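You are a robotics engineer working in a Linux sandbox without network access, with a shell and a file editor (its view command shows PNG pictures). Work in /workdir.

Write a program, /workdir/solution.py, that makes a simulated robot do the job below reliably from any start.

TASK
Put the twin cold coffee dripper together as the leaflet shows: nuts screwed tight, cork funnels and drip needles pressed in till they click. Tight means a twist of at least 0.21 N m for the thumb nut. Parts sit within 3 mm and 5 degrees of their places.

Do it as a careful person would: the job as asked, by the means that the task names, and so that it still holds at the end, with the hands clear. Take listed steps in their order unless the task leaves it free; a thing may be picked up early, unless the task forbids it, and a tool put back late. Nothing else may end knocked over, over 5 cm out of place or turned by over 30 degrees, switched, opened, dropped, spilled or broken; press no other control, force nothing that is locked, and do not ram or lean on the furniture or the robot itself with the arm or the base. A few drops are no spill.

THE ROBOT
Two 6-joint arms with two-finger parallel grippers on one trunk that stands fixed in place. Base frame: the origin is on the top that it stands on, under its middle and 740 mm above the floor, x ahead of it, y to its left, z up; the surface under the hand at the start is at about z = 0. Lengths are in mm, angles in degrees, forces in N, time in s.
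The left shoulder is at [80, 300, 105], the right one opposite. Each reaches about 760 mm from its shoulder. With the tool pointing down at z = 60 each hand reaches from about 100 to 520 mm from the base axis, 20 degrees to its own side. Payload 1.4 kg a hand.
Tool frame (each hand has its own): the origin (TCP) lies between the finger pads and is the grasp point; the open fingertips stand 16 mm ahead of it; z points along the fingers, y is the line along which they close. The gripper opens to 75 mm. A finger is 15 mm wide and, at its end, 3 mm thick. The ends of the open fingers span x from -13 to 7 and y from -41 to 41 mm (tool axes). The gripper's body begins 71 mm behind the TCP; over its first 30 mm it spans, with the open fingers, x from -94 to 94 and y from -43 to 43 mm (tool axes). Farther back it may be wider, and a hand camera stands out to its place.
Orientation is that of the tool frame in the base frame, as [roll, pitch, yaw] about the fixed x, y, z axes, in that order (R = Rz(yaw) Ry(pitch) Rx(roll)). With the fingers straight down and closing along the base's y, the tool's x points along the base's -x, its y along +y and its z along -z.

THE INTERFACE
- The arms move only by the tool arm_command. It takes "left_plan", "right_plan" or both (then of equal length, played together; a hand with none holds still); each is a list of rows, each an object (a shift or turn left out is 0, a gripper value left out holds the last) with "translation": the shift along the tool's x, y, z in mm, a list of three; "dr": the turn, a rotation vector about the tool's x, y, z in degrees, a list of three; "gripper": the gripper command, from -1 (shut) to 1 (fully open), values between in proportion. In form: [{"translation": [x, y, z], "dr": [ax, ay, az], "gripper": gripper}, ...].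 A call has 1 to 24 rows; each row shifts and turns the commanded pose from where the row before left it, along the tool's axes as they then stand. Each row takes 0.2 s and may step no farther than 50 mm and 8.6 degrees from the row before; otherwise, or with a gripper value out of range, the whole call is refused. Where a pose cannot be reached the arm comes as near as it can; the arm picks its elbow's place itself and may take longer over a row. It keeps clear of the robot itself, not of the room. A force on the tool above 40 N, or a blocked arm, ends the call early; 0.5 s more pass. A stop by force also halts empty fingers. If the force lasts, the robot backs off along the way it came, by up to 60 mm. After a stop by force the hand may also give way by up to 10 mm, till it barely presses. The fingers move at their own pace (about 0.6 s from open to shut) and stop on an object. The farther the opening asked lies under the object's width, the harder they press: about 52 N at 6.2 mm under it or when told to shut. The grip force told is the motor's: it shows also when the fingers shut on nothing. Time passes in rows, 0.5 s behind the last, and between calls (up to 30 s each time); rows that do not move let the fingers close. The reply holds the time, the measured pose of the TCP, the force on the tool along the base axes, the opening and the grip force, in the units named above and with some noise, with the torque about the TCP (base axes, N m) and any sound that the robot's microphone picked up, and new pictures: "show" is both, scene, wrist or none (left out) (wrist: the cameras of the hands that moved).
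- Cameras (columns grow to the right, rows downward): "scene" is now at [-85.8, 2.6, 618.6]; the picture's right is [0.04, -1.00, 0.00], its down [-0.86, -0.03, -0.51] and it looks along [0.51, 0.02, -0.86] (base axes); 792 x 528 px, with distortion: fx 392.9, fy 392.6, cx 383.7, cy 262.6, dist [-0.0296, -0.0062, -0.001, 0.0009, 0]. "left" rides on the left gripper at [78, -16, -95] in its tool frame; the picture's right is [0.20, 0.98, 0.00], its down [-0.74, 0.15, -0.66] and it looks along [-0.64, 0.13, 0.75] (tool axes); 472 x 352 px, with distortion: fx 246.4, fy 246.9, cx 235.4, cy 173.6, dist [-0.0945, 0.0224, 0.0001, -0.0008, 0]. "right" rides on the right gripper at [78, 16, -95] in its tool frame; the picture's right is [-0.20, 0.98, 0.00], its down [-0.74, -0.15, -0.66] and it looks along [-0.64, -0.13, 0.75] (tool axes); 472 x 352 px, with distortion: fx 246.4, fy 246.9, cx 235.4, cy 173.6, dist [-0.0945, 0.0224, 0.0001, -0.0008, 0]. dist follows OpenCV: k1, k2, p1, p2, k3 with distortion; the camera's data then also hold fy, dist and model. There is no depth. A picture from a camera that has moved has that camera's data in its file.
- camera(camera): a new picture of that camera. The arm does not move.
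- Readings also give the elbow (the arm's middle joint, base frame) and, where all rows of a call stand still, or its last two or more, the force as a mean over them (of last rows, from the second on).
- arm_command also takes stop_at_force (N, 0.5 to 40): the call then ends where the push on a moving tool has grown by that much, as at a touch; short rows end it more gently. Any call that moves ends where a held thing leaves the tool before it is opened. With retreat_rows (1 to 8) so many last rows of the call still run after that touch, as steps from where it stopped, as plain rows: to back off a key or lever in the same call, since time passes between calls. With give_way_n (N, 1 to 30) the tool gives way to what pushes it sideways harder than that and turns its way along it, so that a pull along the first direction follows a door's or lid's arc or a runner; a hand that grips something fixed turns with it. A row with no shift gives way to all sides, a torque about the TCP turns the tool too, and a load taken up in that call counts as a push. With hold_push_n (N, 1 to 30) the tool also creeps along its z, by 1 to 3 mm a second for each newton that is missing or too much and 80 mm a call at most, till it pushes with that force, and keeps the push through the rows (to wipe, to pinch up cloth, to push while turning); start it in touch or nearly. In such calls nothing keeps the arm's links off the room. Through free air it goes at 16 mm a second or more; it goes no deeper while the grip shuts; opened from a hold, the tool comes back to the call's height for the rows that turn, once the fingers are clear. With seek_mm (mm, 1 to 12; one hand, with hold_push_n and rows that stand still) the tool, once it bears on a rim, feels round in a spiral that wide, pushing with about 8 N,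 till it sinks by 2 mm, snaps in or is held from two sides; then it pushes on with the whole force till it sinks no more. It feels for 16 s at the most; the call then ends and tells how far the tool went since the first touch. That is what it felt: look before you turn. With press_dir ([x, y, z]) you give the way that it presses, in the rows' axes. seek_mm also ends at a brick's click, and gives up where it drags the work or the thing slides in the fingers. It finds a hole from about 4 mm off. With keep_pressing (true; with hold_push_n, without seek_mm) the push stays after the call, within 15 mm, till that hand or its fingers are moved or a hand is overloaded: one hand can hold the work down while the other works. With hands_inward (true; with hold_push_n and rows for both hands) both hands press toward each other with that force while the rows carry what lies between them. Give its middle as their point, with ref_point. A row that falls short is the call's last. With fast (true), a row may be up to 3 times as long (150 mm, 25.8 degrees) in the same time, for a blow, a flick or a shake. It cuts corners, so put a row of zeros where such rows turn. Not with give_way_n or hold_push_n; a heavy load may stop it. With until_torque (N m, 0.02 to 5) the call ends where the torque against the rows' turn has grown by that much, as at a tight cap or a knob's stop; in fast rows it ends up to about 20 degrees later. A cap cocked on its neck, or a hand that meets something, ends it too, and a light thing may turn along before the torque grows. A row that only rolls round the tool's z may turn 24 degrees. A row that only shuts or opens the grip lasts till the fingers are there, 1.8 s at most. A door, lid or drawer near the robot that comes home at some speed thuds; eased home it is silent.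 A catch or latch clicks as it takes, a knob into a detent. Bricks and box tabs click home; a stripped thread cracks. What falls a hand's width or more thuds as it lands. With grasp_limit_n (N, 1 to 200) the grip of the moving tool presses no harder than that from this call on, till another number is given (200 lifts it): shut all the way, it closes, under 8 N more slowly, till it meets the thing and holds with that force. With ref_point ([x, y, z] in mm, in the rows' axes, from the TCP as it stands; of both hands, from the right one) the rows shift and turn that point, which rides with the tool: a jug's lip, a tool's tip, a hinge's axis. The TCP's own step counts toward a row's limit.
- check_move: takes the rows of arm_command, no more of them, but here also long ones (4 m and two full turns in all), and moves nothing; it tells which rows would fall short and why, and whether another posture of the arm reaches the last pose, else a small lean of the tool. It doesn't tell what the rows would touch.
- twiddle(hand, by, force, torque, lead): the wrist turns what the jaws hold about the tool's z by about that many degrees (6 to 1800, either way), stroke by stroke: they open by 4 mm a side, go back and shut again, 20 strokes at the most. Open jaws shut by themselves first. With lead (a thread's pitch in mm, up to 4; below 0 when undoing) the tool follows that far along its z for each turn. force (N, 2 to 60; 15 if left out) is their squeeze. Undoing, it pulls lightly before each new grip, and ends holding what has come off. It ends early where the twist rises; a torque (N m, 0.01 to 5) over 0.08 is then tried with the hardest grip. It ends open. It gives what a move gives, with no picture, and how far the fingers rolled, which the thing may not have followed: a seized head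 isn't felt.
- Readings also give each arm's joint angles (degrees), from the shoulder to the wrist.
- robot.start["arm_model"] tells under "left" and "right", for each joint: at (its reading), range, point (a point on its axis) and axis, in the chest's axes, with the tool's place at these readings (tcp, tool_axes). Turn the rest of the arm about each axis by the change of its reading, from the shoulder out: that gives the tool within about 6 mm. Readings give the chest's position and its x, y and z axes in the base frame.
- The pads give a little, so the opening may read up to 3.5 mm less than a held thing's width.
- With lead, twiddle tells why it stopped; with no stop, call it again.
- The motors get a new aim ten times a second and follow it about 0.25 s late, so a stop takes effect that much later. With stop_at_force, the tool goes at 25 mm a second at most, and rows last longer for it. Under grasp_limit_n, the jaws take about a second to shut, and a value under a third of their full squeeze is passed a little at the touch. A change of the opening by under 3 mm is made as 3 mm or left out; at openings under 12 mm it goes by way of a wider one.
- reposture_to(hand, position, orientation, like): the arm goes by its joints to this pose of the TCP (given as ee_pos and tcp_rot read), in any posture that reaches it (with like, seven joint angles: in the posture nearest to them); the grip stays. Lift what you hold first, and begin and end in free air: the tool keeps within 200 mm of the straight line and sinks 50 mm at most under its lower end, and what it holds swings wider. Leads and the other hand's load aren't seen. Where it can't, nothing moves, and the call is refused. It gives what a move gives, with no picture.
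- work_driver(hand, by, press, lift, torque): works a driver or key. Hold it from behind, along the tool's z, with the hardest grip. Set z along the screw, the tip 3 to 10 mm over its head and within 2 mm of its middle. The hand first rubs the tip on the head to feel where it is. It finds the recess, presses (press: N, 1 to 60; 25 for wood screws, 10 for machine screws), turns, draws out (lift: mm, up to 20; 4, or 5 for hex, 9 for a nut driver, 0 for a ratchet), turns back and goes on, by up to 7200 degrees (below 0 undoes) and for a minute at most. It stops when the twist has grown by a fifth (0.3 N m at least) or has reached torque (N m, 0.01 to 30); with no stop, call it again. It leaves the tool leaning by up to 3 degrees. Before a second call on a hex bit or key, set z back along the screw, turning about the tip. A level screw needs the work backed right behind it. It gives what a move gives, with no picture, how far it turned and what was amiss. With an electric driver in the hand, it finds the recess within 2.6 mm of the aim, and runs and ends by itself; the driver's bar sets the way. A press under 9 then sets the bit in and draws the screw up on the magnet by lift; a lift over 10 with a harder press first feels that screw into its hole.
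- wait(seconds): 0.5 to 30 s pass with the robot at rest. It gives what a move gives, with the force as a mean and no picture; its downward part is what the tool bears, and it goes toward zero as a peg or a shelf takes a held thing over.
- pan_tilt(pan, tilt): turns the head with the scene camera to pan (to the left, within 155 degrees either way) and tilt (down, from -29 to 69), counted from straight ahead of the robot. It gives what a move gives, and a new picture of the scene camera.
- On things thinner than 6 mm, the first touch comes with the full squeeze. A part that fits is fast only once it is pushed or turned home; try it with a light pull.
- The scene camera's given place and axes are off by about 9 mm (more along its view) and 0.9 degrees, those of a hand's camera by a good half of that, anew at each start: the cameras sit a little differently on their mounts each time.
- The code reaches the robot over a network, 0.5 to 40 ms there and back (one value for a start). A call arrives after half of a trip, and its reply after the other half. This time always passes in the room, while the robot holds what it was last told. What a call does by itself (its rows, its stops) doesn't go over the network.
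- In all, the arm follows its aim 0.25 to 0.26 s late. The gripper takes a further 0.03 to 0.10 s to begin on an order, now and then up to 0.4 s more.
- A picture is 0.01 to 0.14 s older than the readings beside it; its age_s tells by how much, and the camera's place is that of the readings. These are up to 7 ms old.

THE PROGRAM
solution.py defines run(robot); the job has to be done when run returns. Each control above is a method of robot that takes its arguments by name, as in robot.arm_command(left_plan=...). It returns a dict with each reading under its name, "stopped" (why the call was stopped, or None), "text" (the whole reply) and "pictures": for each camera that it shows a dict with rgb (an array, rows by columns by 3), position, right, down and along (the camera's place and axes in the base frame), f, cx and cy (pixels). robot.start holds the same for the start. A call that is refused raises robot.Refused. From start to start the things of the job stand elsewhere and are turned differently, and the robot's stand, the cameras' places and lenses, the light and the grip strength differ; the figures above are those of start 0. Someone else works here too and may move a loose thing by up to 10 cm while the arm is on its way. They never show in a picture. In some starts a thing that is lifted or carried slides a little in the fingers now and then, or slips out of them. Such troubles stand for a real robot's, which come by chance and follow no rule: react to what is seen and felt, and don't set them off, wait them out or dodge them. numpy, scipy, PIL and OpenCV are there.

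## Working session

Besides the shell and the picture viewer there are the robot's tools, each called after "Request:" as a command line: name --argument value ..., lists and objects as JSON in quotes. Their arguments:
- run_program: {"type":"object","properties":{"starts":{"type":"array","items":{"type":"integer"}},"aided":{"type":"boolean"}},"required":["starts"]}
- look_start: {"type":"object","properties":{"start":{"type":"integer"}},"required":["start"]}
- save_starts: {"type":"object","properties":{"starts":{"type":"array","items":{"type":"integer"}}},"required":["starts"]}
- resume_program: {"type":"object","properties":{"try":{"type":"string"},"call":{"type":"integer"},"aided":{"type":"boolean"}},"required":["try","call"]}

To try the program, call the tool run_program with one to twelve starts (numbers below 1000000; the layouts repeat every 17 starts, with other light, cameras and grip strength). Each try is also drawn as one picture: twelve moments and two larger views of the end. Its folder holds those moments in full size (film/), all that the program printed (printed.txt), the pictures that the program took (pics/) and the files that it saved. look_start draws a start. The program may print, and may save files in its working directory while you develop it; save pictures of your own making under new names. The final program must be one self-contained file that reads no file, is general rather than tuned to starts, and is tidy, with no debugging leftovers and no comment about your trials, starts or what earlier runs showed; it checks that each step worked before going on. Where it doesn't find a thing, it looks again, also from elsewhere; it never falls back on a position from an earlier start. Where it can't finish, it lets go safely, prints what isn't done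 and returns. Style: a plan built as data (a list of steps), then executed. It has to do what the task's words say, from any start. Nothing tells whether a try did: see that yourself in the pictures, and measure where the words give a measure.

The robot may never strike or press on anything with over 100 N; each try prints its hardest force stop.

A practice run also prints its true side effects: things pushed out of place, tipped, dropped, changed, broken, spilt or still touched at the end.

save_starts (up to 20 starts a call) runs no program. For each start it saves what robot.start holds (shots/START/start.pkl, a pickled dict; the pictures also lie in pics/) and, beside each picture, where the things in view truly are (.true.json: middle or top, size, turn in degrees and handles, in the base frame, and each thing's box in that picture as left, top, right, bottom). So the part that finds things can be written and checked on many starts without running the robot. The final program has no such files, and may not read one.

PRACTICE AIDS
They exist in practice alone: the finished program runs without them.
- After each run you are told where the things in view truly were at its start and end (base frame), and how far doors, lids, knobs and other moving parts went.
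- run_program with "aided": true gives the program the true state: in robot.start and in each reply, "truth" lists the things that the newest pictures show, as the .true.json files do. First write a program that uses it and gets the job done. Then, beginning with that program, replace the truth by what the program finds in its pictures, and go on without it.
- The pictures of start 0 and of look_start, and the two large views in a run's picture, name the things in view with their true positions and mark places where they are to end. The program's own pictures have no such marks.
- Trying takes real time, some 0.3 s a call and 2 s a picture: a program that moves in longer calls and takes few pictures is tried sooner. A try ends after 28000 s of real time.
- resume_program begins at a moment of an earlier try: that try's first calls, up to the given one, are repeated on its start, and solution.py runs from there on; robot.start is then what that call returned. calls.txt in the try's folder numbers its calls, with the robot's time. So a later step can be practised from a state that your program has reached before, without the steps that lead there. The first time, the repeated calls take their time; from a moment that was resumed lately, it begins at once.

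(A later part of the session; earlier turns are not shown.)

```bash
cd /workdir; cat src/j_job.py
```

```text
# ---------------------------------------------------------------------------
# Handling the parts
# ---------------------------------------------------------------------------
HOVER = 10.0  # height over a rim from which the hand looks before it goes in
PRELOAD = 12.0  # N with which a press begins
THREAD_TURNS, THREAD_PITCH = 6.0, 1.0
TIGHT_TWIST = 0.30  # N m; safely over what is asked, and under that at which the fingers slip
LEAST_TWIST = 0.24


def spiral(count, spacing):
    """Level offsets that cover ever more ground around the middle."""
    return [spacing * np.sqrt(k) * np.array([np.cos(2.4 * k), np.sin(2.4 * k), 0]) for k in range(count)]


class Job(Workplace):
    """The steps of the plan."""

    def __init__(self, robot):
        super().__init__(robot)
        self.way_out = []  # postures that lead back up from where the hand has gone down
        self.turned = {}  # degrees by which each nut has been screwed down

    # -- places ---------------------------------------------------------------

    def seat_pose(self, step):
        return self.world.base.pose @ shift(0, step.place, SEATS[step.kind].height)

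    def guides(self, step):
        fitted, kinds = self.world.fitted, SEATS[step.kind].guides
        return [fitted[key] for kind in kinds for key in fitted if key[0] == kind and key[1] * step.place >= 0]

    def seat_berth(self, step):
        seat, world = SEATS[step.kind], self.world
        assembly = [world.base, *world.fitted.values()]
        obstacles = [thing for thing in world.things if thing.kind != step.kind or thing in assembly]
        return Berth(step.kind, raised(self.seat_pose(step), seat.stop), seat.rims[0] + HOVER - seat.stop, obstacles, world.clutter,
                     self.guides(step), assembly, seat.force)

    def sources(self, kind):
        world = self.world
        return [Berth(kind, thing.pose, HOLDS[kind].lift, world.things, world.clutter, [thing])
                for thing in world.of_kind(kind) if thing not in world.fitted.values()]

    def free_spots(self, kind):
        """Berths on the bare table, the roomiest first."""
        world = self.world
        obstacles = [thing for thing in world.things if thing is not self.arm.load]
        places = np.array([(x, y, 0) for x in range(140, 500, 20) for y in range(-600, 601, 20)], float)
        room = np.min([thing.distance(places + 10 * UP) for thing in obstacles + ROBOT_BODY + [world.clutter]], 0)
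        room[~world.near_base(places, 380)] = 0
        while room.max() > 50:
            place = places[room.argmax()]
            room[norm(places - place, axis=1) < 50] = 0
            yield Berth(kind, shift(*place) @ turn(Z, yaw_of(world.base.pose)), HOLDS[kind].lift, obstacles, world.clutter, mates=[])

    # -- going down to a berth and back up --------------------------------------

    def descend(self, way):
        """From the top of a way up to where it becomes straight, and a picture from there."""
        self.way_out = way
        return self.arm.view(self.arm.follow(way[:-SLANT_STEPS - 2:-1], rest=2, show="wrist"))

    def leave(self):
        """Back up to the height for travelling, and a picture from there."""
        arm, way = self.arm, self.way_out
        self.way_out = []
        nearest = norm(arm.tool(way)[:, :3, 3] - arm.tool()[:3, 3], axis=1).argmin()
        return arm.view(arm.follow(way[min(nearest + 1, len(way) - 1):] + arm.bias, rest=2, show="wrist"))

    def steer(self, poses, **options):
        """Move the load through nearby poses."""
        return self.arm.glide(self.holding(np.array(poses)), **options)

    def holding(self, poses):
        arm = self.arm
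        return arm.eased(poses @ inv(arm.grip), HOLDS[arm.load.kind].cant, arm.grip[:3, 3])

    def height_over(self, goal):
        return self.arm.load.foot[2] - goal[2, 3]

    # -- taking -----------------------------------------------------------------

    def fetch(self, target):
        """Take up a part in such a way that it can be brought to the target."""
        for attempt in range(8):
            if not self.sources(target.kind):
                self.search([target.kind])
            sources = self.sources(target.kind)
            if not sources:
                raise Trouble(f"no {target.kind} is to be found")
            carry = best_carry(sources, target, self.arms)
            if carry is None or carry.merit < 10:
                carry = self.stage(sources, target, carry)
            if carry and self.take(carry, look_around=attempt < 3):
                return
            self.search(LOOSE_KINDS if attempt < 3 else [target.kind])
        raise Trouble(f"the {target.kind} is not where it seemed to be")

    def stage(self, sources, target, direct):
        """Move an awkwardly placed part to a free spot, unless the direct way, which is then returned, is no worse."""
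        for spot in self.free_spots(target.kind) if target.kind in LOOSE_KINDS else ():
            onward = best_carry([replace(spot, mates=None)], target, self.arms)
            carry = onward and onward.merit > 35 and best_carry(sources, spot, self.arms, STAGING_LEANS)
            if carry and not (direct and direct.merit > carry.merit - 15):
                DEV("stage", spot.pose[:3, 3], carry.merit)
                if self.take(carry, look_around=True):
                    self.set_down(spot)
                return None
            if carry:
                break
        if direct is None:
            raise Trouble(f"neither hand can get at the {target.kind}")
        return direct

    def take(self, carry, look_around):
        """Take up a part; tells whether things were as expected, and it did."""
        self.use(carry.arm)
        arm, world, thing = self.arm, self.world, carry.source.close[0]
        hold = HOLDS[thing.kind]
        DEV("take", thing.kind, thing.foot, arm.name, carry.merit, 180 - tilt_of(carry.grasp), heading_of(thing.pose @ carry.grasp))
        view = self.go_and_look(carry.source.way_up(arm, carry.grasp)[-1], hold.opening)
        near = [other for other in world.things if other.kind in LOOSE_KINDS and other not in world.fitted.values()
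                and other is not thing and look_around and norm(other.foot - thing.foot) < 200]
        as_known = world.review(view, [thing] + near)
        DEV("view", "approach", view, [thing] + near, world.things)
        if as_known:
            view = self.descend(replace(carry.source, pose=thing.pose).way_up(arm, carry.grasp))
            as_known = world.review(view, [thing])
            DEV("view", "look", view, [thing], world.things)
            DEV("truth", arm, thing)
            if not as_known:
                self.leave()
        if not as_known:
            world.find_missing(view)
            return False
        self.way_out = replace(carry.source, pose=thing.pose).way_up(arm, carry.grasp)
        tool = thing.pose @ carry.grasp
        arm.glide(arm.eased(np.array([raised(tool, height) for height in np.linspace(hold.lift, 1, 4)[1:]]), hold.cant, hold.pads))
        arm.settle(tool)
        arm.follow([arm.aim], opening=0, rest=4)
        if abs(arm.opening - hold.width) > 4:
            arm.shunned.append(arm.joints)
            raise Trouble(f"the fingers did not close on the {thing.kind}")
        slip = difference(inv(arm.tool()) @ thing.pose, inv(carry.grasp), hold.pads)
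        arm.load, arm.grip = thing, nudge(slip * [1, 0, 1, 0, 1, 0], hold.pads) @ inv(carry.grasp)
        DEV("gripped", arm.opening, slip)
        if thing.kind == "shelf" and not world.of_kind("shelf rest"):
            world.things.append(Thing("shelf rest", thing.pose @ shift(z=-FIXTURES["shelf"][0])))
        self.check_load(self.leave())
        return True

    def check_load(self, view):
        """Make sure that the part is still between the fingers, and see whether it has slid."""
        arm, thing = self.arm, self.arm.load
        hold, view = HOLDS[thing.kind], view.suited_to(thing.kind)
        if abs(arm.opening - hold.width) > 5:
            raise Trouble(f"the {thing.kind} has left the fingers")
        frame, others = arm.tool() @ shift(*hold.pads), [other for other in self.world.things if other is not thing]
        steady, slid = copy(thing), copy(thing)
        a = align(view, [steady], others, frame, [0.7, 0.5, 0.7, 0.5, 1, 0.5], (2, 1.5, 1.5))
        b = align(view, [slid], others, frame, [3, 0.5, 3, 0.5, 5, 0.5], search=True)
        DEV("inhand", a[0], view.bears_out(steady, others), b[0], view.bears_out(slid, others))
        DEV("truth", arm, thing)
        if view.bears_out(slid, others) > 1.15 * view.bears_out(steady, others) + 0.03:
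            DEV("SLID", slid.foot - thing.foot)
            thing.pose, arm.grip = slid.pose, inv(arm.tool()) @ slid.pose
        DEV("view", "inhand", view, [thing], others)

    # -- putting ----------------------------------------------------------------

    def bring(self, berth):
        """Carry the load to just above a berth. Returns its turn there, and a picture."""
        arm = self.arm
        merit, grasp = berth.best(arm, inv(arm.grip))
        DEV("bring", merit, heading_of(berth.pose @ grasp))
        if merit < NO_MERIT:
            raise Trouble(f"the {berth.kind} cannot be brought there as it is held")
        spin = grasp @ arm.grip
        self.check_load(self.go_and_look(berth.way_up(arm, grasp)[-1]))
        view = self.descend(berth.way_up(arm, spin @ inv(arm.grip)))
        self.check_load(view)
        return spin, view

    def set_down(self, spot):
        spin, _ = self.bring(spot)
        goal = spot.pose @ spin
        self.lower(goal, spot.lift, 0)
        self.let_go(standing(*self.arm.load.foot[:2], 0, yaw_of(goal)))
        self.leave()

    def let_go(self, pose):
        arm = self.arm
        thing, arm.load = arm.load, None
        thing.pose = pose
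        arm.follow([arm.joints], rest=0)
        arm.follow([arm.aim], opening=HOLDS[thing.kind].opening, rest=3)

    def locate_seat(self, view, step):
        """Where a seat is, in terms of the arm that took a picture of it."""
        world, seat, guides = self.world, self.seat_pose(step), self.guides(step)
        anchors = [thing for thing in world.things if thing.kind in ("base", "leg rack", "needle rack")] + list(world.fitted.values())
        stages = [(anchors, [2.5, 2.5, 2, 0.5, 0.5, 0.5]), (guides, [3, 3, 0.5, 0, 0, 0]),
                  ([guide for guide in guides if guide.kind == guides[-1].kind], [1, 1, 0, 0, 0, 0])]
        poses = {thing: thing.pose for thing in anchors}
        for things, spread in stages:
            if things:
                found = align(view.suited_to(things[-1].kind if things is not anchors else "base"), things, world.things, shift(*seat[:3, 3]), spread, search=True)
                DEV("locate", found[0], found[1], overall_agreement(view, things))
        lead = guides[-1] if guides else world.base
        seat = lead.pose @ inv(poses[lead]) @ seat
        DEV("view", "seat", view, anchors, world.things)
        for thing, pose in poses.items():
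            thing.pose = pose
        return seat

    def poise(self, pose, tolerance=0.9):
        """Bring the load to rest at a pose, always coming from above so that the joints' friction acts alike."""
        arm = self.arm
        for _ in range(5):
            self.steer([raised(pose, height) for height in (5.5, 5.5, 2.5, 0)])
            error = arm.load.foot - pose[:3, 3]
            good = norm(error[:2]) < tolerance and abs(error[2]) < 2.5
            DEV("poise", error)
            arm.learn_bias(self.holding(pose), 0.3 if good else 0.7)
            if good:
                return

    def peck(self, goal, rim):
        """Try to pass a rim by going straight down; tells whether the load went in."""
        self.poise(raised(goal, rim + 3.5))
        self.steer([raised(goal, rim + height) for height in (1, -2, -5)])
        return self.height_over(goal) < rim - 3

    def tip_in(self, goal, rim, angle):
        """Try to pass a rim with one corner first, drawing that against the wall; tells whether the load went in."""
        block = self.arm.load.shape.solids[0]
        corner = np.array([np.sign(inv(self.arm.grip)[0, 2]) * -block.half_x, block.half_y, 0])
        ahead = np.sign(corner)

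        def pose(height, tipped, drawn):
            return goal @ nudge(np.r_[drawn * ahead + (rim + height) * UP, tipped * angle * np.cross(UP, ahead)], corner)

        self.poise(pose(5.5, 1, -2.5), 1.3)
        self.steer([pose(0, 1, -2.5), pose(-5, 1, -2.5), pose(-6, 1, 1), pose(-6, 1, 4), pose(-6, 1, 7),
                    pose(-7, 0.5, 6), pose(-8, 0, 4), pose(-9, 0, 0)])
        return self.height_over(goal) < rim - 3.5

    def lower(self, goal, start, end):
        """Lower the load between two heights over a pose; tells whether it went that far."""
        if start > end:
            self.steer([raised(goal, height) for height in np.linspace(start, end - 2, int((start - end) / 5) + 2)[1:]])
        DEV("lower", difference(self.arm.load.pose, goal, self.arm.load.foot), end)
        return self.height_over(goal) < end + 3

    def pass_rim(self, goal, rim, end, tip):
        """Feel the load past a rim and on down to a height; tells whether it went in."""
        if rim - end < 4:
            self.poise(raised(goal, rim + 3.5))
            return self.lower(goal, rim + 3.5, end)
        for offset in spiral(6, 1.1):
            aim = shift(*offset) @ goal
            entered = self.tip_in(aim, rim, tip) if tip else self.peck(aim, rim)
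            DEV("peck", offset, difference(self.arm.load.pose, goal, self.arm.load.foot), rim)
            if entered:
                aim = shift(*(self.arm.load.foot - aim[:3, 3]) * [0.5, 0.5, 0]) @ aim
                if self.lower(aim, rim - 5 - tip, end):
                    return True
                self.steer([raised(aim, height) for height in np.arange(self.height_over(goal), rim + 5, 8)])
        return False

    def press(self):
        """Press the load straight down, ever harder, till it clicks."""
        arm = self.arm
        start, pads = arm.joints, HOLDS[arm.load.kind].pads
        give = arm.give(start, pads)
        arm.clicked = False
        arm.follow([start + PRELOAD * give], rest=0)
        way, spin = (give @ arm.jacobian(start, pads)).reshape(2, 3) @ link_poses(arm.aim, arm.side)[-1][:3, :3]
        for force in (19, 19, 19, 22, 22, 26, 26, 30):
            if arm.clicked:
                break
            arm.command([{"dr": (0.7 * spin).tolist()}] * 3, hold_push_n=force, press_dir=(way / norm(way)).tolist())
            DEV("press", force, arm.load.foot, tilt_of(arm.load.pose))
        arm.resync(arm.joints_for(blend(arm.tool(start), arm.tool(), 0.5)))
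        if not arm.clicked:
            raise Trouble(f"the {arm.load.kind} did not click")

    def fit(self, step):
        """Put a part in its place."""
        seat = SEATS[step.kind]
        if not self.arm.load:
            self.fetch(self.seat_berth(step))
        arm, thing = self.arm, self.arm.load
        spin, view = self.bring(self.seat_berth(step))
        for rim, end in zip(seat.rims, [rim + HOVER for rim in seat.rims[1:]] + [seat.stop]):
            goal = self.locate_seat(view, step) @ spin
            DEV("goal", goal[:3, 3], difference(goal, self.seat_pose(step) @ spin, goal[:3, 3]))
            if not self.pass_rim(goal, rim, end, seat.tip):
                raise Trouble(f"the {step.kind} does not go in")
            if end > seat.stop:
                view = arm.view()
                self.check_load(view)
        if seat.force:
            self.press()
        self.let_go(self.seat_pose(step) @ spin)
        self.world.fitted[step.kind, step.place] = thing
        self.verify(self.leave(), step, seat.stop if step.kind == "nut" else 0)

    def verify(self, view, step, height=0.0):
        """Make sure by a picture that a part sits in its place."""
        world = self.world
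        thing = world.fitted.pop((step.kind, step.place))
        seat = raised(self.locate_seat(view, step), height)
        trial = Thing(thing.kind, seat @ inv(self.seat_pose(step)) @ thing.pose)
        others = [other for other in world.things if other is not thing]
        view = view.suited_to(thing.kind)
        found = align(view, [trial], others, seat, [1.5, 1.5, 3, 2, 2, 0], search=True)
        DEV("VERIFY", str(step), found[0], found[1], view.bears_out(trial, others))
        DEV("view", "verify", view, [trial], others)
        DEV("truth", self.arm, thing)
        world.fitted[step.kind, step.place] = thing

    # -- screwing ---------------------------------------------------------------

    def best_stroke(self, berth):
        """The arm and the grasp for the longest clockwise stroke about a nut, and its length."""
        turns, options = np.arange(350, -1, -10.0), []
        for rank, arm in enumerate(self.arms):
            for lean in HOLDS["nut"].leans[:4]:
                grasps = turn(Z, turns) @ HOLDS["nut"].grasp(lean)
                merits = berth.merits(arm, grasps)
                for steps in range(4, 15):
                    worst = np.min([np.roll(merits, -k) for k in range(steps + 1)], 0)
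                    options.append((4 * steps + worst.max() - 6 * rank - 0.3 * abs(lean - 22), arm, grasps[worst.argmax()], 10.0 * steps))
        merit, arm, grasp, stroke = max(options, key=lambda option: option[0])
        if merit < NO_MERIT:
            raise Trouble("neither hand can turn the nut")
        DEV("stroke", arm.name, merit, 180 - tilt_of(grasp), heading_of(grasp), stroke)
        return arm, grasp, stroke

    def tighten(self, step):
        """Screw a nut down stroke by stroke, till the wrist feels that it is tight."""
        world, hold = self.world, HOLDS["nut"]
        nut = world.fitted[step.kind, step.place]
        berth = Berth("nut", raised(self.seat_pose(step), 3), 18, world.things, world.clutter, [nut] + self.guides(step))
        arm, grasp, stroke = self.best_stroke(berth)
        self.use(arm)
        way = berth.way_up(arm, grasp)
        self.go(way[-1], hold.opening)
        nut.pose = raised(self.seat_pose(step), self.nut_height(nut))
        seat = self.locate_seat(self.descend(way), step)
        arm.glide([raised(seat, self.nut_height(nut) + height) @ grasp for height in (10, 5, 1)])
        arm.settle(raised(seat, self.nut_height(nut)) @ grasp)

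        def swing(start, end, pace, opening, pause):
            """Set the fingers, wait so many rows for them, and turn the hand about the nut."""
            angles = np.linspace(start, end, int(np.ceil(abs(end - start) / pace)) + 1)[1:]
            aims = arm.joints_for(raised(seat, self.nut_height(nut) - 0.5) @ turn(Z, -angles) @ grasp) + arm.bias
            arm.send([arm.aim] * pause + [*aims, aims[-1]], {0: opening}, fast=True)

        frictions, twist, angle = [0.08], 0.0, 0.0
        while twist < TIGHT_TWIST:
            if self.turned.get(nut, 0) > 360 * (THREAD_TURNS + 3):
                raise Trouble("the nut does not get tight")
            if angle > stroke - 8:
                swing(angle, 0, 23, hold.opening - 6, 2)
                angle = 0.0
            early = self.turned.get(nut, 0) < 360 * (THREAD_TURNS - 1.5)
            by = min(stroke - angle, 12 if twist > 0.06 else stroke if early else 46)
            swing(angle, angle + by, 17, 0, 0 if angle else 3)
            angle, self.turned[nut] = angle + by, self.turned.get(nut, 0) + by
            if abs(arm.opening - hold.width) > 4:
                raise Trouble("the fingers lost the nut")
            before, twist = twist, abs(arm.aim[5] - arm.joints[5]) * JOINT_STIFFNESS[5] / 1000 - np.median(frictions)
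            DEV("twist", self.turned[nut], twist, arm.aim - arm.joints, arm.reply[f"{arm.name}_moment"])
            if early:
                frictions.append(twist + np.median(frictions))
            if LEAST_TWIST < twist < before + 0.01:
                break
        nut.pose = self.seat_pose(step)
        self.way_out = replace(berth, pose=seat).way_up(arm, turn(Z, -angle) @ grasp)
        arm.follow([arm.aim], opening=hold.opening, rest=3)
        self.verify(self.leave(), step)

    def nut_height(self, nut):
        return THREAD_PITCH * max(0.0, THREAD_TURNS - self.turned.get(nut, 0) / 360)

    # -- when things go wrong -----------------------------------------------------

    def recover(self):
        """Relax the arm and bring it up into free air, with whatever it still holds."""
        arm = self.arm
        arm.resync()
        if arm.load and abs(arm.opening - HOLDS[arm.load.kind].width) > 5:
            self.world.lose(arm.load)
            arm.load = None
        if not arm.load:
            arm.follow([arm.aim], opening=min(FULL_OPENING, max(arm.opening + 16, 34)), rest=3)
        if len(self.way_out):
            self.leave()

    def attempt(self, step, tries=5):
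        for remaining in reversed(range(tries)):
            try:
                DEV("step", self, step)
                return getattr(self, step.action)(step)
            except Trouble as trouble:
                DEV("TROUBLE", str(step), trouble)
                self.recover()
                if not remaining:
                    raise

    def withdraw(self):
        """Put down what is still in the hand, and get the hands clear."""
        if self.arm.load:
            arm = self.arm
            spot = next((spot for spot in self.free_spots(arm.load.kind) if spot.best(arm, inv(arm.grip))[0] > NO_MERIT), None)
            if spot:
                self.set_down(spot)
        self.park()
```

```bash
cd /workdir; cat dev/x1.py; ls runs | tail -20; grep -v '^  #' runs/036_start1/log.txt | cut -c1-220 | sed -n 1,200p
```

```text
arm=job.arm;spin,view=job.bring(job.seat_berth(step));goal=job.locate_seat(view,step)@spin@turn(Z,-.7)
W=lambda: difference(arm.load.pose,goal,arm.load.foot).round(1)
def out():
    h=job.height_over(goal);job.steer([raised(goal,x) for x in np.arange(h+4,31,6)],rest=1,show='wrist')
    v=arm.view(arm.reply);t=copy(arm.load);fr=arm.tool()@shift(*HOLDS['leg'].pads);x,_=align(v,[t],[],fr,[1,.5,1,.5,3,.5],search=True)
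    if abs(x[4])>1.2: LOG.say('X pivot',x);arm.grip=inv(arm.tool())@t.pose
def shove(g):
    q=arm.joints_for(job.holding(raised(g,14)));gv=arm.give(q,arm.grip[:3,3]);r=[]
    for F in (5,9,13):
        if job.height_over(goal)<10: break
        arm.follow([q+arm.bias+F*gv],rest=0);r.append(round(job.height_over(goal),1))
    return r
corner=np.array([-28,8,0.]);ahead=np.sign(corner)
def P(g,h,tx,ty,d): return g@nudge(np.r_[d*ahead+(16+h)*UP,np.cross(UP,ahead)*[tx,ty,0]],corner)
for off in ((0,0),(2,0),(-2,0),(0,2),(0,-2),(1.5,1.5),(-1.5,-1.5)):
    g=shift(*off)@goal
    job.peck(g,16);w=W();LOG.say('X P ',off,w,shove(g));out()
    job.tip_in(g,16,4);w=W();LOG.say('X T ',off,w,shove(g));out()
    job.poise(P(g,5.5,6,7,-3),1.3);job.steer([P(g,0,6,7,-3),P(g,-7,6,7,-3),P(g,-8,6,7,3),P(g,-9,6,7,10)]);w0=apply(inv(goal)@arm.load.pose,corner)-corner
    job.steer([P(g,-11,0,7,9),P(g,-12,0,4,7),P(g,-13,0,0,3)]);w=W();LOG.say('X T2',off,w0.round(1),w,shove(g));out()
034_start0
034_start1
034_start2
034_start3
034_start4
034_start5
034_start6
034_start7
034_start8
035_start10
035_start11
035_start12
035_start13
035_start14
035_start15
035_start16
035_start9
036_start1
037_start1
038_start1
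fixture base [(np.float64(0.7798325441220137), array([362.51,  66.91,   0.  ])), (np.float64(0.25219957517967256), array([334.4 ,  66.76,   0.  ])), (np.float64(0.2183339923468092), array([362.92, -34.03,   0.  ]))]
fixture shelf [(np.float64(0.76250269056805), array([238.09,  65.89,  12.  ])), (np.float64(0.3409783051954695), array([238.32,   1.07,  12.  ])), (np.float64(0.2714052302151603), array([235.74,  27.77,  12.  ]))]
fixture leg rack [(np.float64(0.6288851501086332), array([484.45,  66.44,   0.  ])), (np.float64(0.32349339877154704), array([482.09,  82.1 ,   0.  ])), (np.float64(0.22621591278727748), array([ 247.52, -140.74,   -0.  ]
fixture needle rack [(np.float64(0.6616896582380412), array([ 224.94, -149.5 ,   -0.  ])), (np.float64(0.18682055503380818), array([ 224.72, -123.54,    0.  ])), (np.float64(0.14306648837454577), array([ 603.09, -240.49,
found tank [485.71 349.99   0.  ] 0.75
found tank [467.81 -80.99   0.  ] 0.65
found cork [ 613.81 -224.92    0.  ] 0.79
found cork [278.67 271.35   0.  ] 0.75
found filter [ 420.45 -173.05    0.  ] 0.78
found filter [386.   303.92   0.  ] 0.75
found lid [243.14 456.22   0.  ] 0.84
found lid [ 286.77 -242.56    0.  ] 0.82
found flask [ 126.64 -154.03    0.  ] 0.48
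found flask [140.84 178.31   0.  ] 0.46
found cup [ 312.09 -147.98    0.  ] 0.67
found cup [469.96 238.09   0.  ] 0.57
found nut [188.49 248.62   0.  ] 0.85
found nut [193.45 299.29   0.  ] 0.85
   pic v001_overview.jpg
route 1 [135.  20.  55.  75.   0.   0.]
route 3 [ 25.65  25.08  60.12  83.13 -34.77  97.11]
calibration right 0.8
route 1 [  64.54   25.82   59.87   78.15   19.81 -106.72]
calibration right 0.84
route 1 [ 48.18  28.27  60.18  73.7   -7.43 -42.14]
calibration right 0.8
route 3 [-135.   20.   55.   75.    0.    0.]
route 4 [ -8.63   0.92  90.6   76.68  33.42 -88.99]
calibration left 0.85
route 1 [-47.52  11.74  79.21  83.85 -14.6  113.14]
calibration left 0.84
route 1 [-54.88  15.74  86.41  76.56 -22.94  51.94]
calibration left 0.82
   pic v002_calibration.jpg
   pic v003_calibration.jpg
   pic v004_calibration.jpg
   pic v005_calibration.jpg
   pic v006_calibration.jpg
   pic v007_calibration.jpg
   thing base [366.08  66.08  -0.  ] 0.0
   thing shelf [240.88  66.02  12.  ] 0.0
   thing leg rack [487.16  66.43  -0.  ] 0.1
   thing leg [485.71 116.4    4.  ] -0.1
   thing leg [486.49  16.51   4.  ] 1.0
   thing needle rack [ 225.88 -149.36    0.  ] 0.1
   thing needle [ 225.74 -121.4     8.  ] 0.0
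   thing needle [ 225.41 -176.96    8.  ] 0.0
   thing tank [488.08 350.73  -0.  ] 0.0
   thing tank [469.17 -80.46  -0.  ] 0.0
   thing cork [ 615.46 -224.31    0.  ] 0.0
   thing cork [280.05 272.17  -0.  ] -0.0
   thing filter [ 420.87 -172.17    0.  ] 0.0
   thing filter [387.45 305.39   0.  ] 0.0
   thing lid [244.59 457.82  -0.  ] 0.0
   thing lid [ 287.22 -241.65    0.  ] -0.0
   thing flask [ 126.46 -152.81   -0.  ] -0.0
   thing flask [141.69 179.82   0.  ] 0.0
   thing cup [ 311.82 -146.66    0.  ] 0.0
   thing cup [471.15 238.65  -0.  ] 0.0
   thing nut [189.2  249.85   0.  ] -0.0
   thing nut [194.89 300.45  -0.  ] -0.0
   errors left [ -0.29  -0.08   0.01  -3.78  -1.2    0.64 -17.67  -3.27   1.23  -0.01  -0.62  -0.18  -0.    -0.    -0.05  -0.07  -0.15   0.02  -1.11]
   errors right [-0.23  0.08  0.05  4.46 -0.3  -1.04 14.65 -5.89  0.29 -0.46 -0.4  -0.15  0.   -0.   -0.09  0.01 -0.67  0.64  1.79]
STEP fit the left flask state_22.pkl sim 78.7 real 92
take flask [ 126.46 -152.81   -0.  ] left 58.84 15.0 -80.0
route 1 [-78.11  19.63  71.62  66.74   2.63   0.3 ]
review flask [ 126.46 -152.81   -0.  ] [ 1.6  -1.96 -0.  ] 0.27
review cup [ 311.82 -146.66    0.  ] [-1.91  1.73 -0.  ] 0.54
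   pic v008_approach.jpg
review flask [ 128.06 -154.77   -0.  ] [ 25.81 -21.34   0.  ] 0.02
lost flask [ 128.06 -154.77   -0.  ]
   pic v009_look.jpg
   truth flask [123.0, -55.0, 36.0] [0.0, 72.0] tilt 0 yaw -86.0 | believed-true [  5.06 -99.77] -0.0 tilt 0.0
search ['flask'] [ 128.06 -154.77   15.  ]
route 1 [-66.01  20.43  75.14  73.4   19.4  -95.7 ]
   pic v010_search.jpg
search ['flask'] [148.47 233.46  15.  ]
route 4 [135.  20.  55.  75.   0.   0.]
route 4 [ 62.45  49.17  33.31  81.87 -34.3  105.47]
found flask [117.22 -57.24   0.  ] 0.41
   pic v011_search.jpg
take flask [117.22 -57.24   0.  ] right 57.01 22.0 80.0
route 1 [ 79.71 -22.41 111.01  63.68  -0.4    0.61]
review flask [117.22 -57.24   0.  ] [3.26 5.08 0.  ] 0.34
   pic v012_approach.jpg
review flask [120.48 -52.17   0.  ] [-2.99 -1.34  0.  ] 0.42
   pic v013_look.jpg
   truth flask [123.0, -55.0, 36.0] [0.0, 72.0] tilt 0 yaw -86.0 | believed-true [-5.51  1.49] 0.0 tilt 0.0
gripped 53.0 [-0.65  0.33 -1.24  0.06  0.1  -0.18]
inhand [-0.54 -0.1  -0.19 -0.1   0.13  0.04] 0.48 [ 0.43  0.12 -2.5  -0.03 -1.18  0.01] 0.61
   truth flask [115.0, -85.0, 137.0] [101.0, 174.0] tilt 1 yaw -86.0 | believed-true [-3.57  0.91] 0.6 tilt 1.2
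SLID [-0.17 -0.06  2.17]
   pic v014_inhand.jpg
bring 29.31 60.02
route 1 [54.78 23.98 65.72 53.45 -2.03 -3.98]
inhand [ 0.27  0.03 -0.43  0.43  0.1  -0.16] 0.36 [-8.45 -1.88  7.96  0.36  1.41 -0.18] 0.42
   truth flask [344.0, 80.0, 147.0] [106.0, 188.0] tilt 9 yaw -106.0 | believed-true [-2.09 -1.94] 5.7 tilt 9.4
   pic v015_inhand.jpg
inhand [ 0.46 -0.16 -0.67  0.21 -0.12 -0.08] 0.43 [ 0.73 -0.54 -1.04  0.45 -0.18 -0.18] 0.54
   truth flask [372.0, 116.0, 70.0] [34.0, 106.0] tilt 1 yaw -106.0 | believed-true [-4.42  0.16] -0.9 tilt 0.2
SLID [ 0.45 -1.27  0.7 ]
   pic v016_inhand.jpg
locate [-0.97  1.59  0.16  0.1  -0.13 -0.05] [0.11 0.17 0.19 0.12 0.09 0.1 ] 0.81
   pic v017_seat.jpg
goal [365.09 117.66  19.16] [-0.97  1.59  0.16  0.1  -0.13 -0.05]
poise [ 1.58 -1.85 -3.59]
poise [ 1.06 -1.41  0.78]
poise [-0.62 -1.42 -4.2 ]
poise [-0.75 -0.73 -3.06]
poise [-0.06 -0.77 -3.95]
peck [0. 0. 0.] [ 0.16  1.23  0.75  0.45 -0.33  0.07] 5
lower [ 0.08  0.61  0.75  0.45 -0.33  0.07] 0.0
locate [ 1.12  0.01  0.59 -0.04 -0.75 -0.56] [0.15 0.28 0.25 0.19 0.17 0.12] 0.86
   pic v018_seat.jpg
VERIFY fit the left flask [ 0.15  0.61 -1.62 -0.69  2.58  0.  ] [0.74 0.89 0.68 0.55 0.44 0.  ] 0.36
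   pic v019_verify.jpg
   truth flask [369.0, 119.0, 55.0] [19.0, 91.0] tilt 0 yaw -106.0 | believed-true [-2.94 -2.92] 0.0 tilt 0.0
STEP fit the right flask state_48.pkl sim 148.3 real 180
take flask [141.69 179.82   0.  ] right 58.82 15.0 80.0
route 1 [82.38 27.21 58.71 62.9   0.68  3.08]
review flask [141.69 179.82   0.  ] [-1.1   5.99 -0.  ] 0.33
review cork [280.05 272.17  -0.  ] [0.37 4.74 0.  ] 0.73
review nut [194.89 300.45  -0.  ] [-0.2   5.39 -0.  ] 0.76
   pic v020_approach.jpg
review flask [140.59 185.81   0.  ] [-0.62 -2.85  0.  ] 0.35
   pic v021_look.jpg
   truth flask [147.0, 184.0, 36.0] [0.0, 72.0] tilt 0 yaw -118.0 | believed-true [-7.03 -1.04] 0.0 tilt 0.0
gripped 53.3 [-0.9   0.21  1.08 -0.32 -0.19  0.05]
inhand [-0.16  0.15 -0.04 -0.25  0.14  0.06] 0.36 [-3.82  0.3   3.82 -0.35  3.5   0.1 ] 0.42
   truth flask [140.0, 147.0, 141.0] [100.0, 182.0] tilt 9 yaw -118.0 | believed-true [-5.64  1.13] 5.6 tilt 9.2
   pic v022_inhand.jpg
bring 29.42 50.02
route 2 [47.49 29.61 53.81 76.08 -1.03 -1.6 ]
inhand [-0.41 -0.04  0.21 -0.08  0.16  0.02] 0.34 [-0.8  -0.94 -2.06  0.09  1.41 -0.01] 0.52
   truth flask [355.0, 2.0, 144.0] [108.0, 180.0] tilt 0 yaw -148.0 | believed-true [-1.68 -1.73] -2.8 tilt 0.1
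SLID [-0.01 -1.63  2.19]
   pic v023_inhand.jpg
inhand [ 0.33 -0.08 -0.48 -0.53 -0.2   0.16] 0.54 [ 0.43 -0.09 -0.61 -0.59 -0.27  0.17] 0.54
   truth flask [369.0, 17.0, 74.0] [37.0, 111.0] tilt 2 yaw -147.0 | believed-true [-2.08 -2.15] -0.1 tilt 0.2
   pic v024_inhand.jpg
locate [ 0.1  -0.02 -1.01  0.28 -0.45 -0.16] [0.09 0.07 0.15 0.08 0.12 0.05] 0.81
   pic v025_seat.jpg
goal [366.19  16.05  17.99] [ 0.11 -0.02 -1.01  0.28 -0.45 -0.16]
poise [ 0.62 -0.85 -0.01]
poise [ 0.94  0.06 -0.56]
poise [ 0.67 -1.3  -1.08]
poise [-0.39  0.17 -3.93]
poise [-0.63 -0.73 -2.98]
peck [0. 0. 0.] [ 0.52  0.4   1.66  0.08 -0.04 -0.22] 5
lower [ 0.26  0.2   1.66  0.08 -0.04 -0.22] 0.0
locate [ 0.48  0.15 -0.07  0.2  -0.62 -0.17] [0.15 0.13 0.29 0.13 0.14 0.07] 0.81
   pic v026_seat.jpg
VERIFY fit the right flask [ 0.19  0.07 -1.73 -1.36  2.87 -0.  ] [0.72 0.62 0.68 0.45 0.45 0.  ] 0.49
   pic v027_verify.jpg
   truth flask [370.0, 19.0, 55.0] [19.0, 91.0] tilt 0 yaw -148.0 | believed-true [-3.91 -2.92] -0.0 tilt 0.0
STEP fit the left cork state_66.pkl sim 179.0 real 221
route 3 [-135.   20.   55.   75.    0.    0.]
take cork [280.42 276.91  -0.  ] left 54.14 10.0 -0.0
route 3 [ -4.29  -9.84 113.67  70.17   0.42  -5.33]
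review cork [280.42 276.91  -0.  ] [ 0.62 -4.02  0.  ] 0.86
review filter [387.45 305.39   0.  ] [ 2.38  0.24 -0.  ] 0.81
review lid [244.59 457.82  -0.  ] [0.87 1.13 0.  ] 0.71
review cup [471.15 238.65  -0.  ] [ 1.61 -0.3  -0.  ] 0.43
   pic v028_approach.jpg
review cork [281.04 272.89  -0.  ] [-0.08  0.57  0.  ] 0.72
   pic v029_look.jpg
   truth cork [284.0, 276.0, 8.0] [0.0, 16.0] tilt 0 yaw 101.0 | believed-true [-3.03 -2.54] -0.0 tilt 0.0
gripped 53.8 [-0.27  1.03 -1.11  0.04  0.05  0.03]
inhand [-0.69  0.15  0.32 -0.16 -0.21  0.03] 0.8 [-1.15  0.23  0.95 -0.18 -0.64  0.03] 0.82
   truth cork [270.0, 277.0, 105.0] [97.0, 114.0] tilt 1 yaw 101.0 | believed-true [-3.84 -3.5 ] 0.5 tilt 0.9
   pic v030_inhand.jpg
bring 29.42 -29.98
route 1 [-28.47  21.5   73.76  78.34   1.68   0.34]
inhand [-0.42  0.08 -0.08 -0.04 -0.22  0.01] 0.7 [-0.56  0.09  0.12 -0.03 -0.38  0.  ] 0.72
   truth cork [363.0, 124.0, 134.0] [125.0, 142.0] tilt 0 yaw 71.0 | believed-true [-4.09 -4.06] -0.0 tilt 0.1
   pic v031_inhand.jpg
inhand [-0.43  0.04 -0.07 -0.01 -0.23  0.  ] 0.75 [-0.66  0.08  0.24  0.   -0.47 -0.  ] 0.75
   truth cork [369.0, 120.0, 113.0] [105.0, 122.0] tilt 1 yaw 71.0 | believed-true [-4.01 -3.55] -0.4 tilt 0.6
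   pic v032_inhand.jpg
locate [-0.53 -0.32 -0.1  -0.01 -0.5   0.33] [0.12 0.09 0.14 0.06 0.09 0.05] 0.75
locate [ 0.19 -0.12 -0.18 -0.   -0.   -0.  ] [0.27 0.14 0.42 0.   0.   0.  ] 0.74
locate [ 0.01 -0.   -0.   -0.   -0.   -0.  ] [0.21 0.12 0.   0.   0.   0.  ] 0.75
   pic v033_seat.jpg
goal [365.73 115.63  83.22] [-0.32 -0.44 -0.28 -0.01 -0.5   0.33]
poise [-0.24 -0.01  3.3 ]
poise [ 0.18 -0.63  1.02]
lower [ 0.25 -0.44  4.15 -0.28 -0.02  0.07] 6
press 19 [365.12 116.56  83.09] 0.6
press 19 [365.2  116.57  82.85] 0.51
press 19 [364.91 116.02  82.02] 0.22
locate [ 0.12 -0.22 -0.33  0.09 -0.24  0.3 ] [0.16 0.14 0.2  0.09 0.12 0.05] 0.69
locate [ 4.97 -0.64  0.   -0.   -0.    0.  ] [1.05 0.33 0.5  0.   0.   0.  ] 0.32
locate [ 0.45 -0.04  0.   -0.   -0.    0.  ] [0.71 0.29 0.   0.   0.   0.  ] 0.32
   pic v034_seat.jpg
VERIFY fit the left cork [-5.22  0.49  0.03 -0.38 -0.47  0.  ] [0.37 0.2  0.43 0.59 0.5  0.  ] 0.88
   pic v035_verify.jpg
   truth cork [369.0, 119.0, 92.0] [84.0, 100.0] tilt 0 yaw 72.0 | believed-true [-2.94 -2.92] -0.5 tilt 0.0
STEP fit the right cork state_88.pkl sim 222.8 real 287
route 3 [135.  20.  55.  75.   0.   0.]
take cork [ 615.46 -224.31    0.  ] right 42.1 39.0 0.0
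```

View /workdir/start0/pics/000_scene.png

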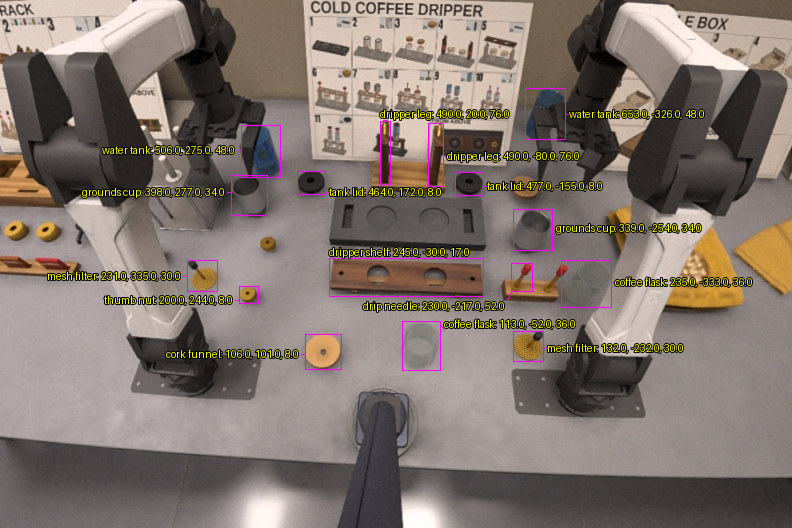

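```bash
cd /workdir; grep -v '^  #' runs/036_start1/log.txt | cut -c1-200 | sed -n 200,330p; grep '^X' runs/038_start1/log.txt | head -30
```

```text
take cork [ 615.46 -224.31    0.  ] right 42.1 39.0 0.0
route 3 [11.55 19.01 87.54 29.38  6.92 10.1 ]
review cork [ 615.46 -224.31    0.  ] [-0.82 -1.63  0.  ] 0.67
   pic v036_approach.jpg
review cork [ 614.64 -225.95    0.  ] [-2.12 -2.45 -0.  ] 0.26
   pic v037_look.jpg
   truth cork [369.0, 119.0, 92.0] [84.0, 100.0] tilt 0 yaw 72.0 | believed-true [ 245.64 -344.95] -84.0 tilt 0.0
gripped 54.4 [ 0.35 -0.6  -0.92  0.03  0.12  0.11]
inhand [ 0.36 -0.03  0.69 -0.02  1.12  0.01] 0.33 [-1.78 -0.31  4.04  0.22 -0.55 -0.19] 0.66
   truth cork [369.0, 119.0, 92.0] [84.0, 100.0] tilt 0 yaw 72.0 | believed-true [ 183.26 -348.11] 11.2 tilt 0.6
SLID [ 4.02 -0.35 -2.06]
   pic v038_inhand.jpg
bring 29.37 50.02
route 2 [ 46.78   2.68 101.68  31.24  -2.66  -1.22]
inhand [ 0.21 -0.14 -0.17  0.02 -0.2  -0.01] 0.58 [-0.91 -0.28  1.21  0.05 -0.51 -0.02] 0.62
   truth cork [369.0, 119.0, 92.0] [84.0, 100.0] tilt 0 yaw 72.0 | believed-true [ -12.57 -119.48] 37.0 tilt 0.7
   pic v039_inhand.jpg
inhand [ 0.19 -0.1  -0.17  0.03 -0.24 -0.01] 0.52 [-2.18 -0.22  2.74  0.17 -0.73 -0.12] 0.59
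   truth cork [369.0, 119.0, 92.0] [84.0, 100.0] tilt 0 yaw 72.0 | believed-true [  -0.57 -105.69] 20.0 tilt 0.2
   pic v040_inhand.jpg
locate [-1.75  0.72  0.83  0.18 -0.32  0.17] [0.14 0.12 0.11 0.05 0.07 0.04] 0.76
locate [ 0.06 -0.08  0.01  0.   -0.   -0.  ] [0.3  0.27 0.23 0.   0.   0.  ] 0.72
locate [-0.    0.03  0.   -0.   -0.   -0.  ] [0.19 0.17 0.   0.   0.   0.  ] 0.72
   pic v041_seat.jpg
goal [364.4   16.74  84.34] [-1.7   0.66  0.83  0.18 -0.32  0.17]
poise [ 1.96 -0.24  2.75]
poise [1.55 0.42 1.12]
poise [ 0.54 -1.19  0.11]
poise [0.24 0.17 0.66]
lower [ 0.66  0.79  6.13  0.11 -0.13  0.14] 6
press 19 [362.25  16.68  80.63] 1.41
press 19 [361.1   17.22  79.58] 1.82
press 19 [361.75  16.5   79.01] 2.71
press 22 [360.08  15.72  74.41] 3.91
locate [-0.04 -1.1   2.    0.06 -0.25 -0.2 ] [0.15 0.13 0.13 0.07 0.1  0.06] 0.75
locate [ 0.03 -0.4   0.42  0.    0.    0.  ] [0.48 0.38 0.36 0.   0.   0.  ] 0.65
locate [0.04 0.06 0.   0.   0.   0.  ] [0.29 0.22 0.   0.   0.   0.  ] 0.64
   pic v042_seat.jpg
VERIFY fit the right cork [ 0.67  0.5   0.02 -0.55 -0.06  0.  ] [0.46 0.42 0.27 0.33 0.33 0.  ] 0.75
   pic v043_verify.jpg
   truth cork [369.0, 119.0, 92.0] [84.0, 100.0] tilt 0 yaw 72.0 | believed-true [  -2.91 -102.92] -0.5 tilt 0.0
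STEP fit the left leg state_113.pkl sim 272.3 real 359
route 3 [-135.   20.   55.   75.    0.    0.]
take leg [485.71 116.4    4.  ] left 53.36 30.0 -0.09
route 2 [-26.68  23.7   57.59  74.9  -11.76 -24.63]
review leg [485.71 116.4    4.  ] [0.66 1.43 0.  ] 0.6
review cup [472.75 238.35  -0.  ] [-2.87  0.91  0.  ] 0.54
   pic v044_approach.jpg
review leg [486.37 117.83   4.  ] [-0.09  0.88  0.  ] 0.62
   pic v045_look.jpg
   truth leg [490.0, 120.0, 76.0] [4.0, 148.0] tilt 0 yaw -90.0 | believed-true [-3.71 -1.29] 0.0 tilt 0.0
gripped 15.4 [ 0.28  0.66  0.75 -0.09  0.13 -0.  ]
inhand [-1.13  0.18  0.86 -0.45 -0.24  0.06] 0.74 [-1.68  0.09  1.57 -0.58 -0.98  0.42] 0.73
   truth leg [442.0, 123.0, 164.0] [91.0, 237.0] tilt 2 yaw -90.0 | believed-true [-4.86 -3.91] 1.4 tilt 1.8
   pic v046_inhand.jpg
bring 27.94 0.02
route 3 [-25.64  -7.05  93.4   69.75 -11.39 -23.76]
inhand [-1.06  0.24  0.86 -0.49 -0.15 -0.09] 0.84 [-2.14  0.29  1.95 -0.49  0.06  0.13] 0.82
   truth leg [324.0, 183.0, 180.0] [108.0, 252.0] tilt 1 yaw -91.0 | believed-true [-4.18 -2.82] 1.1 tilt 0.3
   pic v047_inhand.jpg
inhand [-0.96  0.32  0.77 -0.41 -0.28 -0.27] 0.76 [-1.94  0.4   1.73 -0.39 -0.09 -0.14] 0.77
   truth leg [368.0, 182.0, 106.0] [34.0, 178.0] tilt 1 yaw -90.0 | believed-true [-4.11 -1.66] 0.7 tilt 0.3
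   pic v048_inhand.jpg
locate [-1.18  1.79  0.86  0.15  0.04  0.42] [0.25 0.1  0.14 0.07 0.07 0.07] 0.78
   pic v049_seat.jpg
goal [364.86 182.87   8.86] [-1.19  1.78  0.87  0.15  0.04  0.42]
poise [-4.12  0.32 -4.22]
poise [-1.53 -0.52 -0.92]
poise [ 0.37 -0.62  0.61]
peck [0. 0. 0.] [ 0.32 -1.37  6.57 -1.24 -0.47 -0.45] 16
lower [ 0.55 -0.96  2.63 -0.89 -0.46 -0.55] 0.0
locate [-2.2   0.69  0.82  0.02 -0.04  0.22] [0.34 0.17 0.31 0.1  0.1  0.1 ] 0.75
   pic v050_seat.jpg
VERIFY fit the left leg [ 1.16  0.79 -2.12  0.38  0.57  0.  ] [1.27 0.43 0.94 0.24 0.57 0.  ] 0.7
   pic v051_verify.jpg
   truth leg [370.0, 185.0, 80.0] [8.0, 152.0] tilt 0 yaw -90.0 | believed-true [-3.96 -3.92] 0.0 tilt 0.0
STEP fit the right leg state_132.pkl sim 318.8 real 415
take leg [486.49  16.51   4.  ] left 54.53 30.0 1.01
route 1 [-38.89  22.62  62.15  64.69 -17.83 -37.02]
review leg [486.49  16.51   4.  ] [-2.56  5.63 -0.  ] 0.31
   pic v052_approach.jpg
review leg [486.49  16.51   4.  ] [1.56 1.93 0.  ] 0.62
   pic v053_look.jpg
   truth leg [490.0, 20.0, 76.0] [4.0, 148.0] tilt 0 yaw -90.0 | believed-true [-1.95 -1.55] -0.0 tilt 0.0
gripped 15.4 [-1.01  0.47 -1.52  0.01 -0.1   0.12]
inhand [-0.93  0.33  0.45 -0.37 -0.3   0.07] 0.79 [-1.69  0.42  0.96 -0.35 -0.25  0.17] 0.81
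   truth leg [431.0, 26.0, 185.0] [110.0, 260.0] tilt 9 yaw -91.0 | believed-true [-3.51 -2.68] 4.0 tilt 9.7
   pic v054_inhand.jpg
bring 26.3 0.02
route 2 [-55.98  17.22  68.09  70.3  -23.49 -53.29]
inhand [-0.57  0.02  0.31 -0.27 -0.58  0.52] 0.8 [-1.18  0.06  0.77 -0.25 -0.41  0.62] 0.8
   truth leg [313.0, -39.0, 181.0] [106.0, 255.0] tilt 9 yaw -91.0 | believed-true [-2.39 -2.56] 4.3 tilt 9.3
   pic v055_inhand.jpg
inhand [-0.78  0.42  0.35 -0.35 -0.04 -0.22] 0.81 [-1.35  0.51  0.78 -0.32 -0.01 -0.16] 0.82
   truth leg [367.0, -45.0, 106.0] [33.0, 178.0] tilt 1 yaw -90.0 | believed-true [-1.85 -2.69] 0.6 tilt 0.3
   pic v056_inhand.jpg
locate [1.07 1.24 0.01 0.27 0.18 0.81] [0.25 0.14 0.16 0.07 0.08 0.1 ] 0.75
   pic v057_seat.jpg
goal [367.19 -47.69   8.01] [1.05 1.25 0.02 0.27 0.18 0.81]
poise [-2.59  1.27 -7.88]
poise [-0.68  1.85 -3.1 ]
poise [-0.4   0.23 -0.39]
peck [0. 0. 0.] [-0.71 -1.36 14.57 -0.77 -1.16 -0.19] 16
poise [-1.63 -0.07 -2.01]
poise [ 0.37 -0.49  1.3 ]
peck [-0.81  0.74  0.  ] [ 0.06  1.37 14.74 -0.52 -1.55  0.17] 16
poise [0.21 0.74 0.16]
peck [ 0.14 -1.55  0.  ] [ 0.34 -0.41 14.1  -0.26 -1.24  0.1 ] 16
poise [-0.69 -2.02  0.15]
poise [ 0.43 -0.17  0.34]
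peck [1.16 1.51 0.  ] [ 1.88  0.2  13.95 -0.85 -0.87  0.05] 16
poise [ 0.51  1.43 -1.63]
poise [-0.09 -0.41  1.12]
peck [-2.17 -0.38  0.  ] [-2.33 -0.17 16.22 -0.72 -1.25  0.25] 16
poise [-1.1  -2.32 -0.49]
poise [-0.95 -0.61  0.74]
peck [ 2.08 -1.32  0.  ] [ 2.7   0.14 14.08 -0.33 -1.25  0.06] 16
TROUBLE fit the right leg the leg does not go in
STEP fit the right leg state_161.pkl sim 367.6 real 492
bring 26.3 0.02
route 1 [-55.98  17.22  68.09  70.3  -23.49 -53.29]
inhand [-0.62  0.08  0.3  -0.05 -0.37  0.34] 0.79 [-1.78  0.26  1.01  0.02  0.56  0.29] 0.79
   truth leg [315.0, -36.0, 186.0] [111.0, 261.0] tilt 10 yaw -91.0 | believed-true [-3.13 -3.46] 4.2 tilt 10.1
   pic v058_inhand.jpg
inhand [-0.81  0.31  0.37 -0.07  0.18 -0.13] 0.8 [-1.4   0.38  0.92 -0.05  0.42 -0.08] 0.8
   truth leg [363.0, -44.0, 104.0] [31.0, 176.0] tilt 1 yaw -90.0 | believed-true [-1.35 -2.05] 0.5 tilt 0.7
   pic v059_inhand.jpg
locate [ 0.73  1.31 -0.2   0.2   0.26  0.69] [0.25 0.13 0.16 0.08 0.09 0.11] 0.71
   pic v060_seat.jpg
goal [366.84 -47.61   7.8 ] [ 0.71  1.32 -0.2   0.2   0.26  0.69]
poise [-2.72  0.13 -6.91]
X P  (0, 0) [ 1.1 -0.2  6.4  0.3  0.1  0.1] []
X T  (0, 0) [ 1.  -0.4 14.2 -0.7 -1.2  0.4] [np.float64(13.2), np.float64(-0.0)]
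X T2 (0, 0) [-0.3 -0.7 11. ] [ 1.   0.6  9.6 -0.8 -1.7  0.5] []
X P  (2, 0) [ 2.2 -0.1 14.  -0.2 -0.1 -0. ] [np.float64(2.7)]
X T  (2, 0) [ 1.4  2.7 16.  -0.3 -0.9 -0.1] [np.float64(15.1), np.float64(14.6), np.float64(14.2)]
X T2 (2, 0) [ 0.3 -0.5 10.5] [ 1.   0.8 11.3 -0.9 -1.6  0.3] [np.float64(5.6)]
X P  (-2, 0) [ 0.1 -1.  14.  -0.3 -0.7  0.1] [np.float64(13.6), np.float64(-0.5)]
X T  (-2, 0) [ 0.2 -0.9 14.9 -0.3 -1.5  0.4] [np.float64(14.6), np.float64(6.4)]
X T2 (-2, 0) [-0.2 -0.5 11.7] [ 0.7  1.1 12.6 -1.  -2.5  0.7] [np.float64(6.8)]
X P  (0, 2) [ 1.3  0.6  9.8 -0.3 -0.1 -0.2] []
X T  (0, 2) [-0.8  3.3 15.7 -0.6 -0.9 -0.1] [np.float64(15.7), np.float64(14.6), np.float64(-1.6)]
X T2 (0, 2) [ 0.  -0.5 10.6] [ 0.8  0.8 12.4 -1.3 -1.8  0.1] [np.float64(6.1)]
X P  (0, -2) [-0.  -1.1  9.   0.4 -0.  -0. ] []
X T  (0, -2) [ 0.  -1.7 15.1 -0.7 -1.3  0. ] [np.float64(14.3), np.float64(12.2), np.float64(-1.2)]
X T2 (0, -2) [-0.6 -0.3 13. ] [ 0.5  0.2 10.8 -0.5 -1.8  0.5] [np.float64(6.5)]
X P  (1.5, 1.5) [ 2.4  0.9 13.8 -0.4 -0.4  0. ] [np.float64(9.9)]
X T  (1.5, 1.5) [ 0.1  4.  15.7 -0.2 -0.8 -0.2] [np.float64(15.2), np.float64(14.4), np.float64(13.8)]
X T2 (1.5, 1.5) [ 0.  -0.4 10.3] [ 1.2  0.9 10.8 -0.9 -1.9  0.3] [np.float64(7.1)]
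X P  (-1.5, -1.5) [ 0.5 -0.1 11.2  0.2 -0.4  0.2] [np.float64(8.7)]
X T  (-1.5, -1.5) [ 0.7 -0.5 14.1 -0.2 -1.3  0.2] [np.float64(13.4), np.float64(0.5)]
X T2 (-1.5, -1.5) [-0.3 -0.6 12. ] [ 0.9  0.4  8.7 -0.5 -2.3  0.5] []
```

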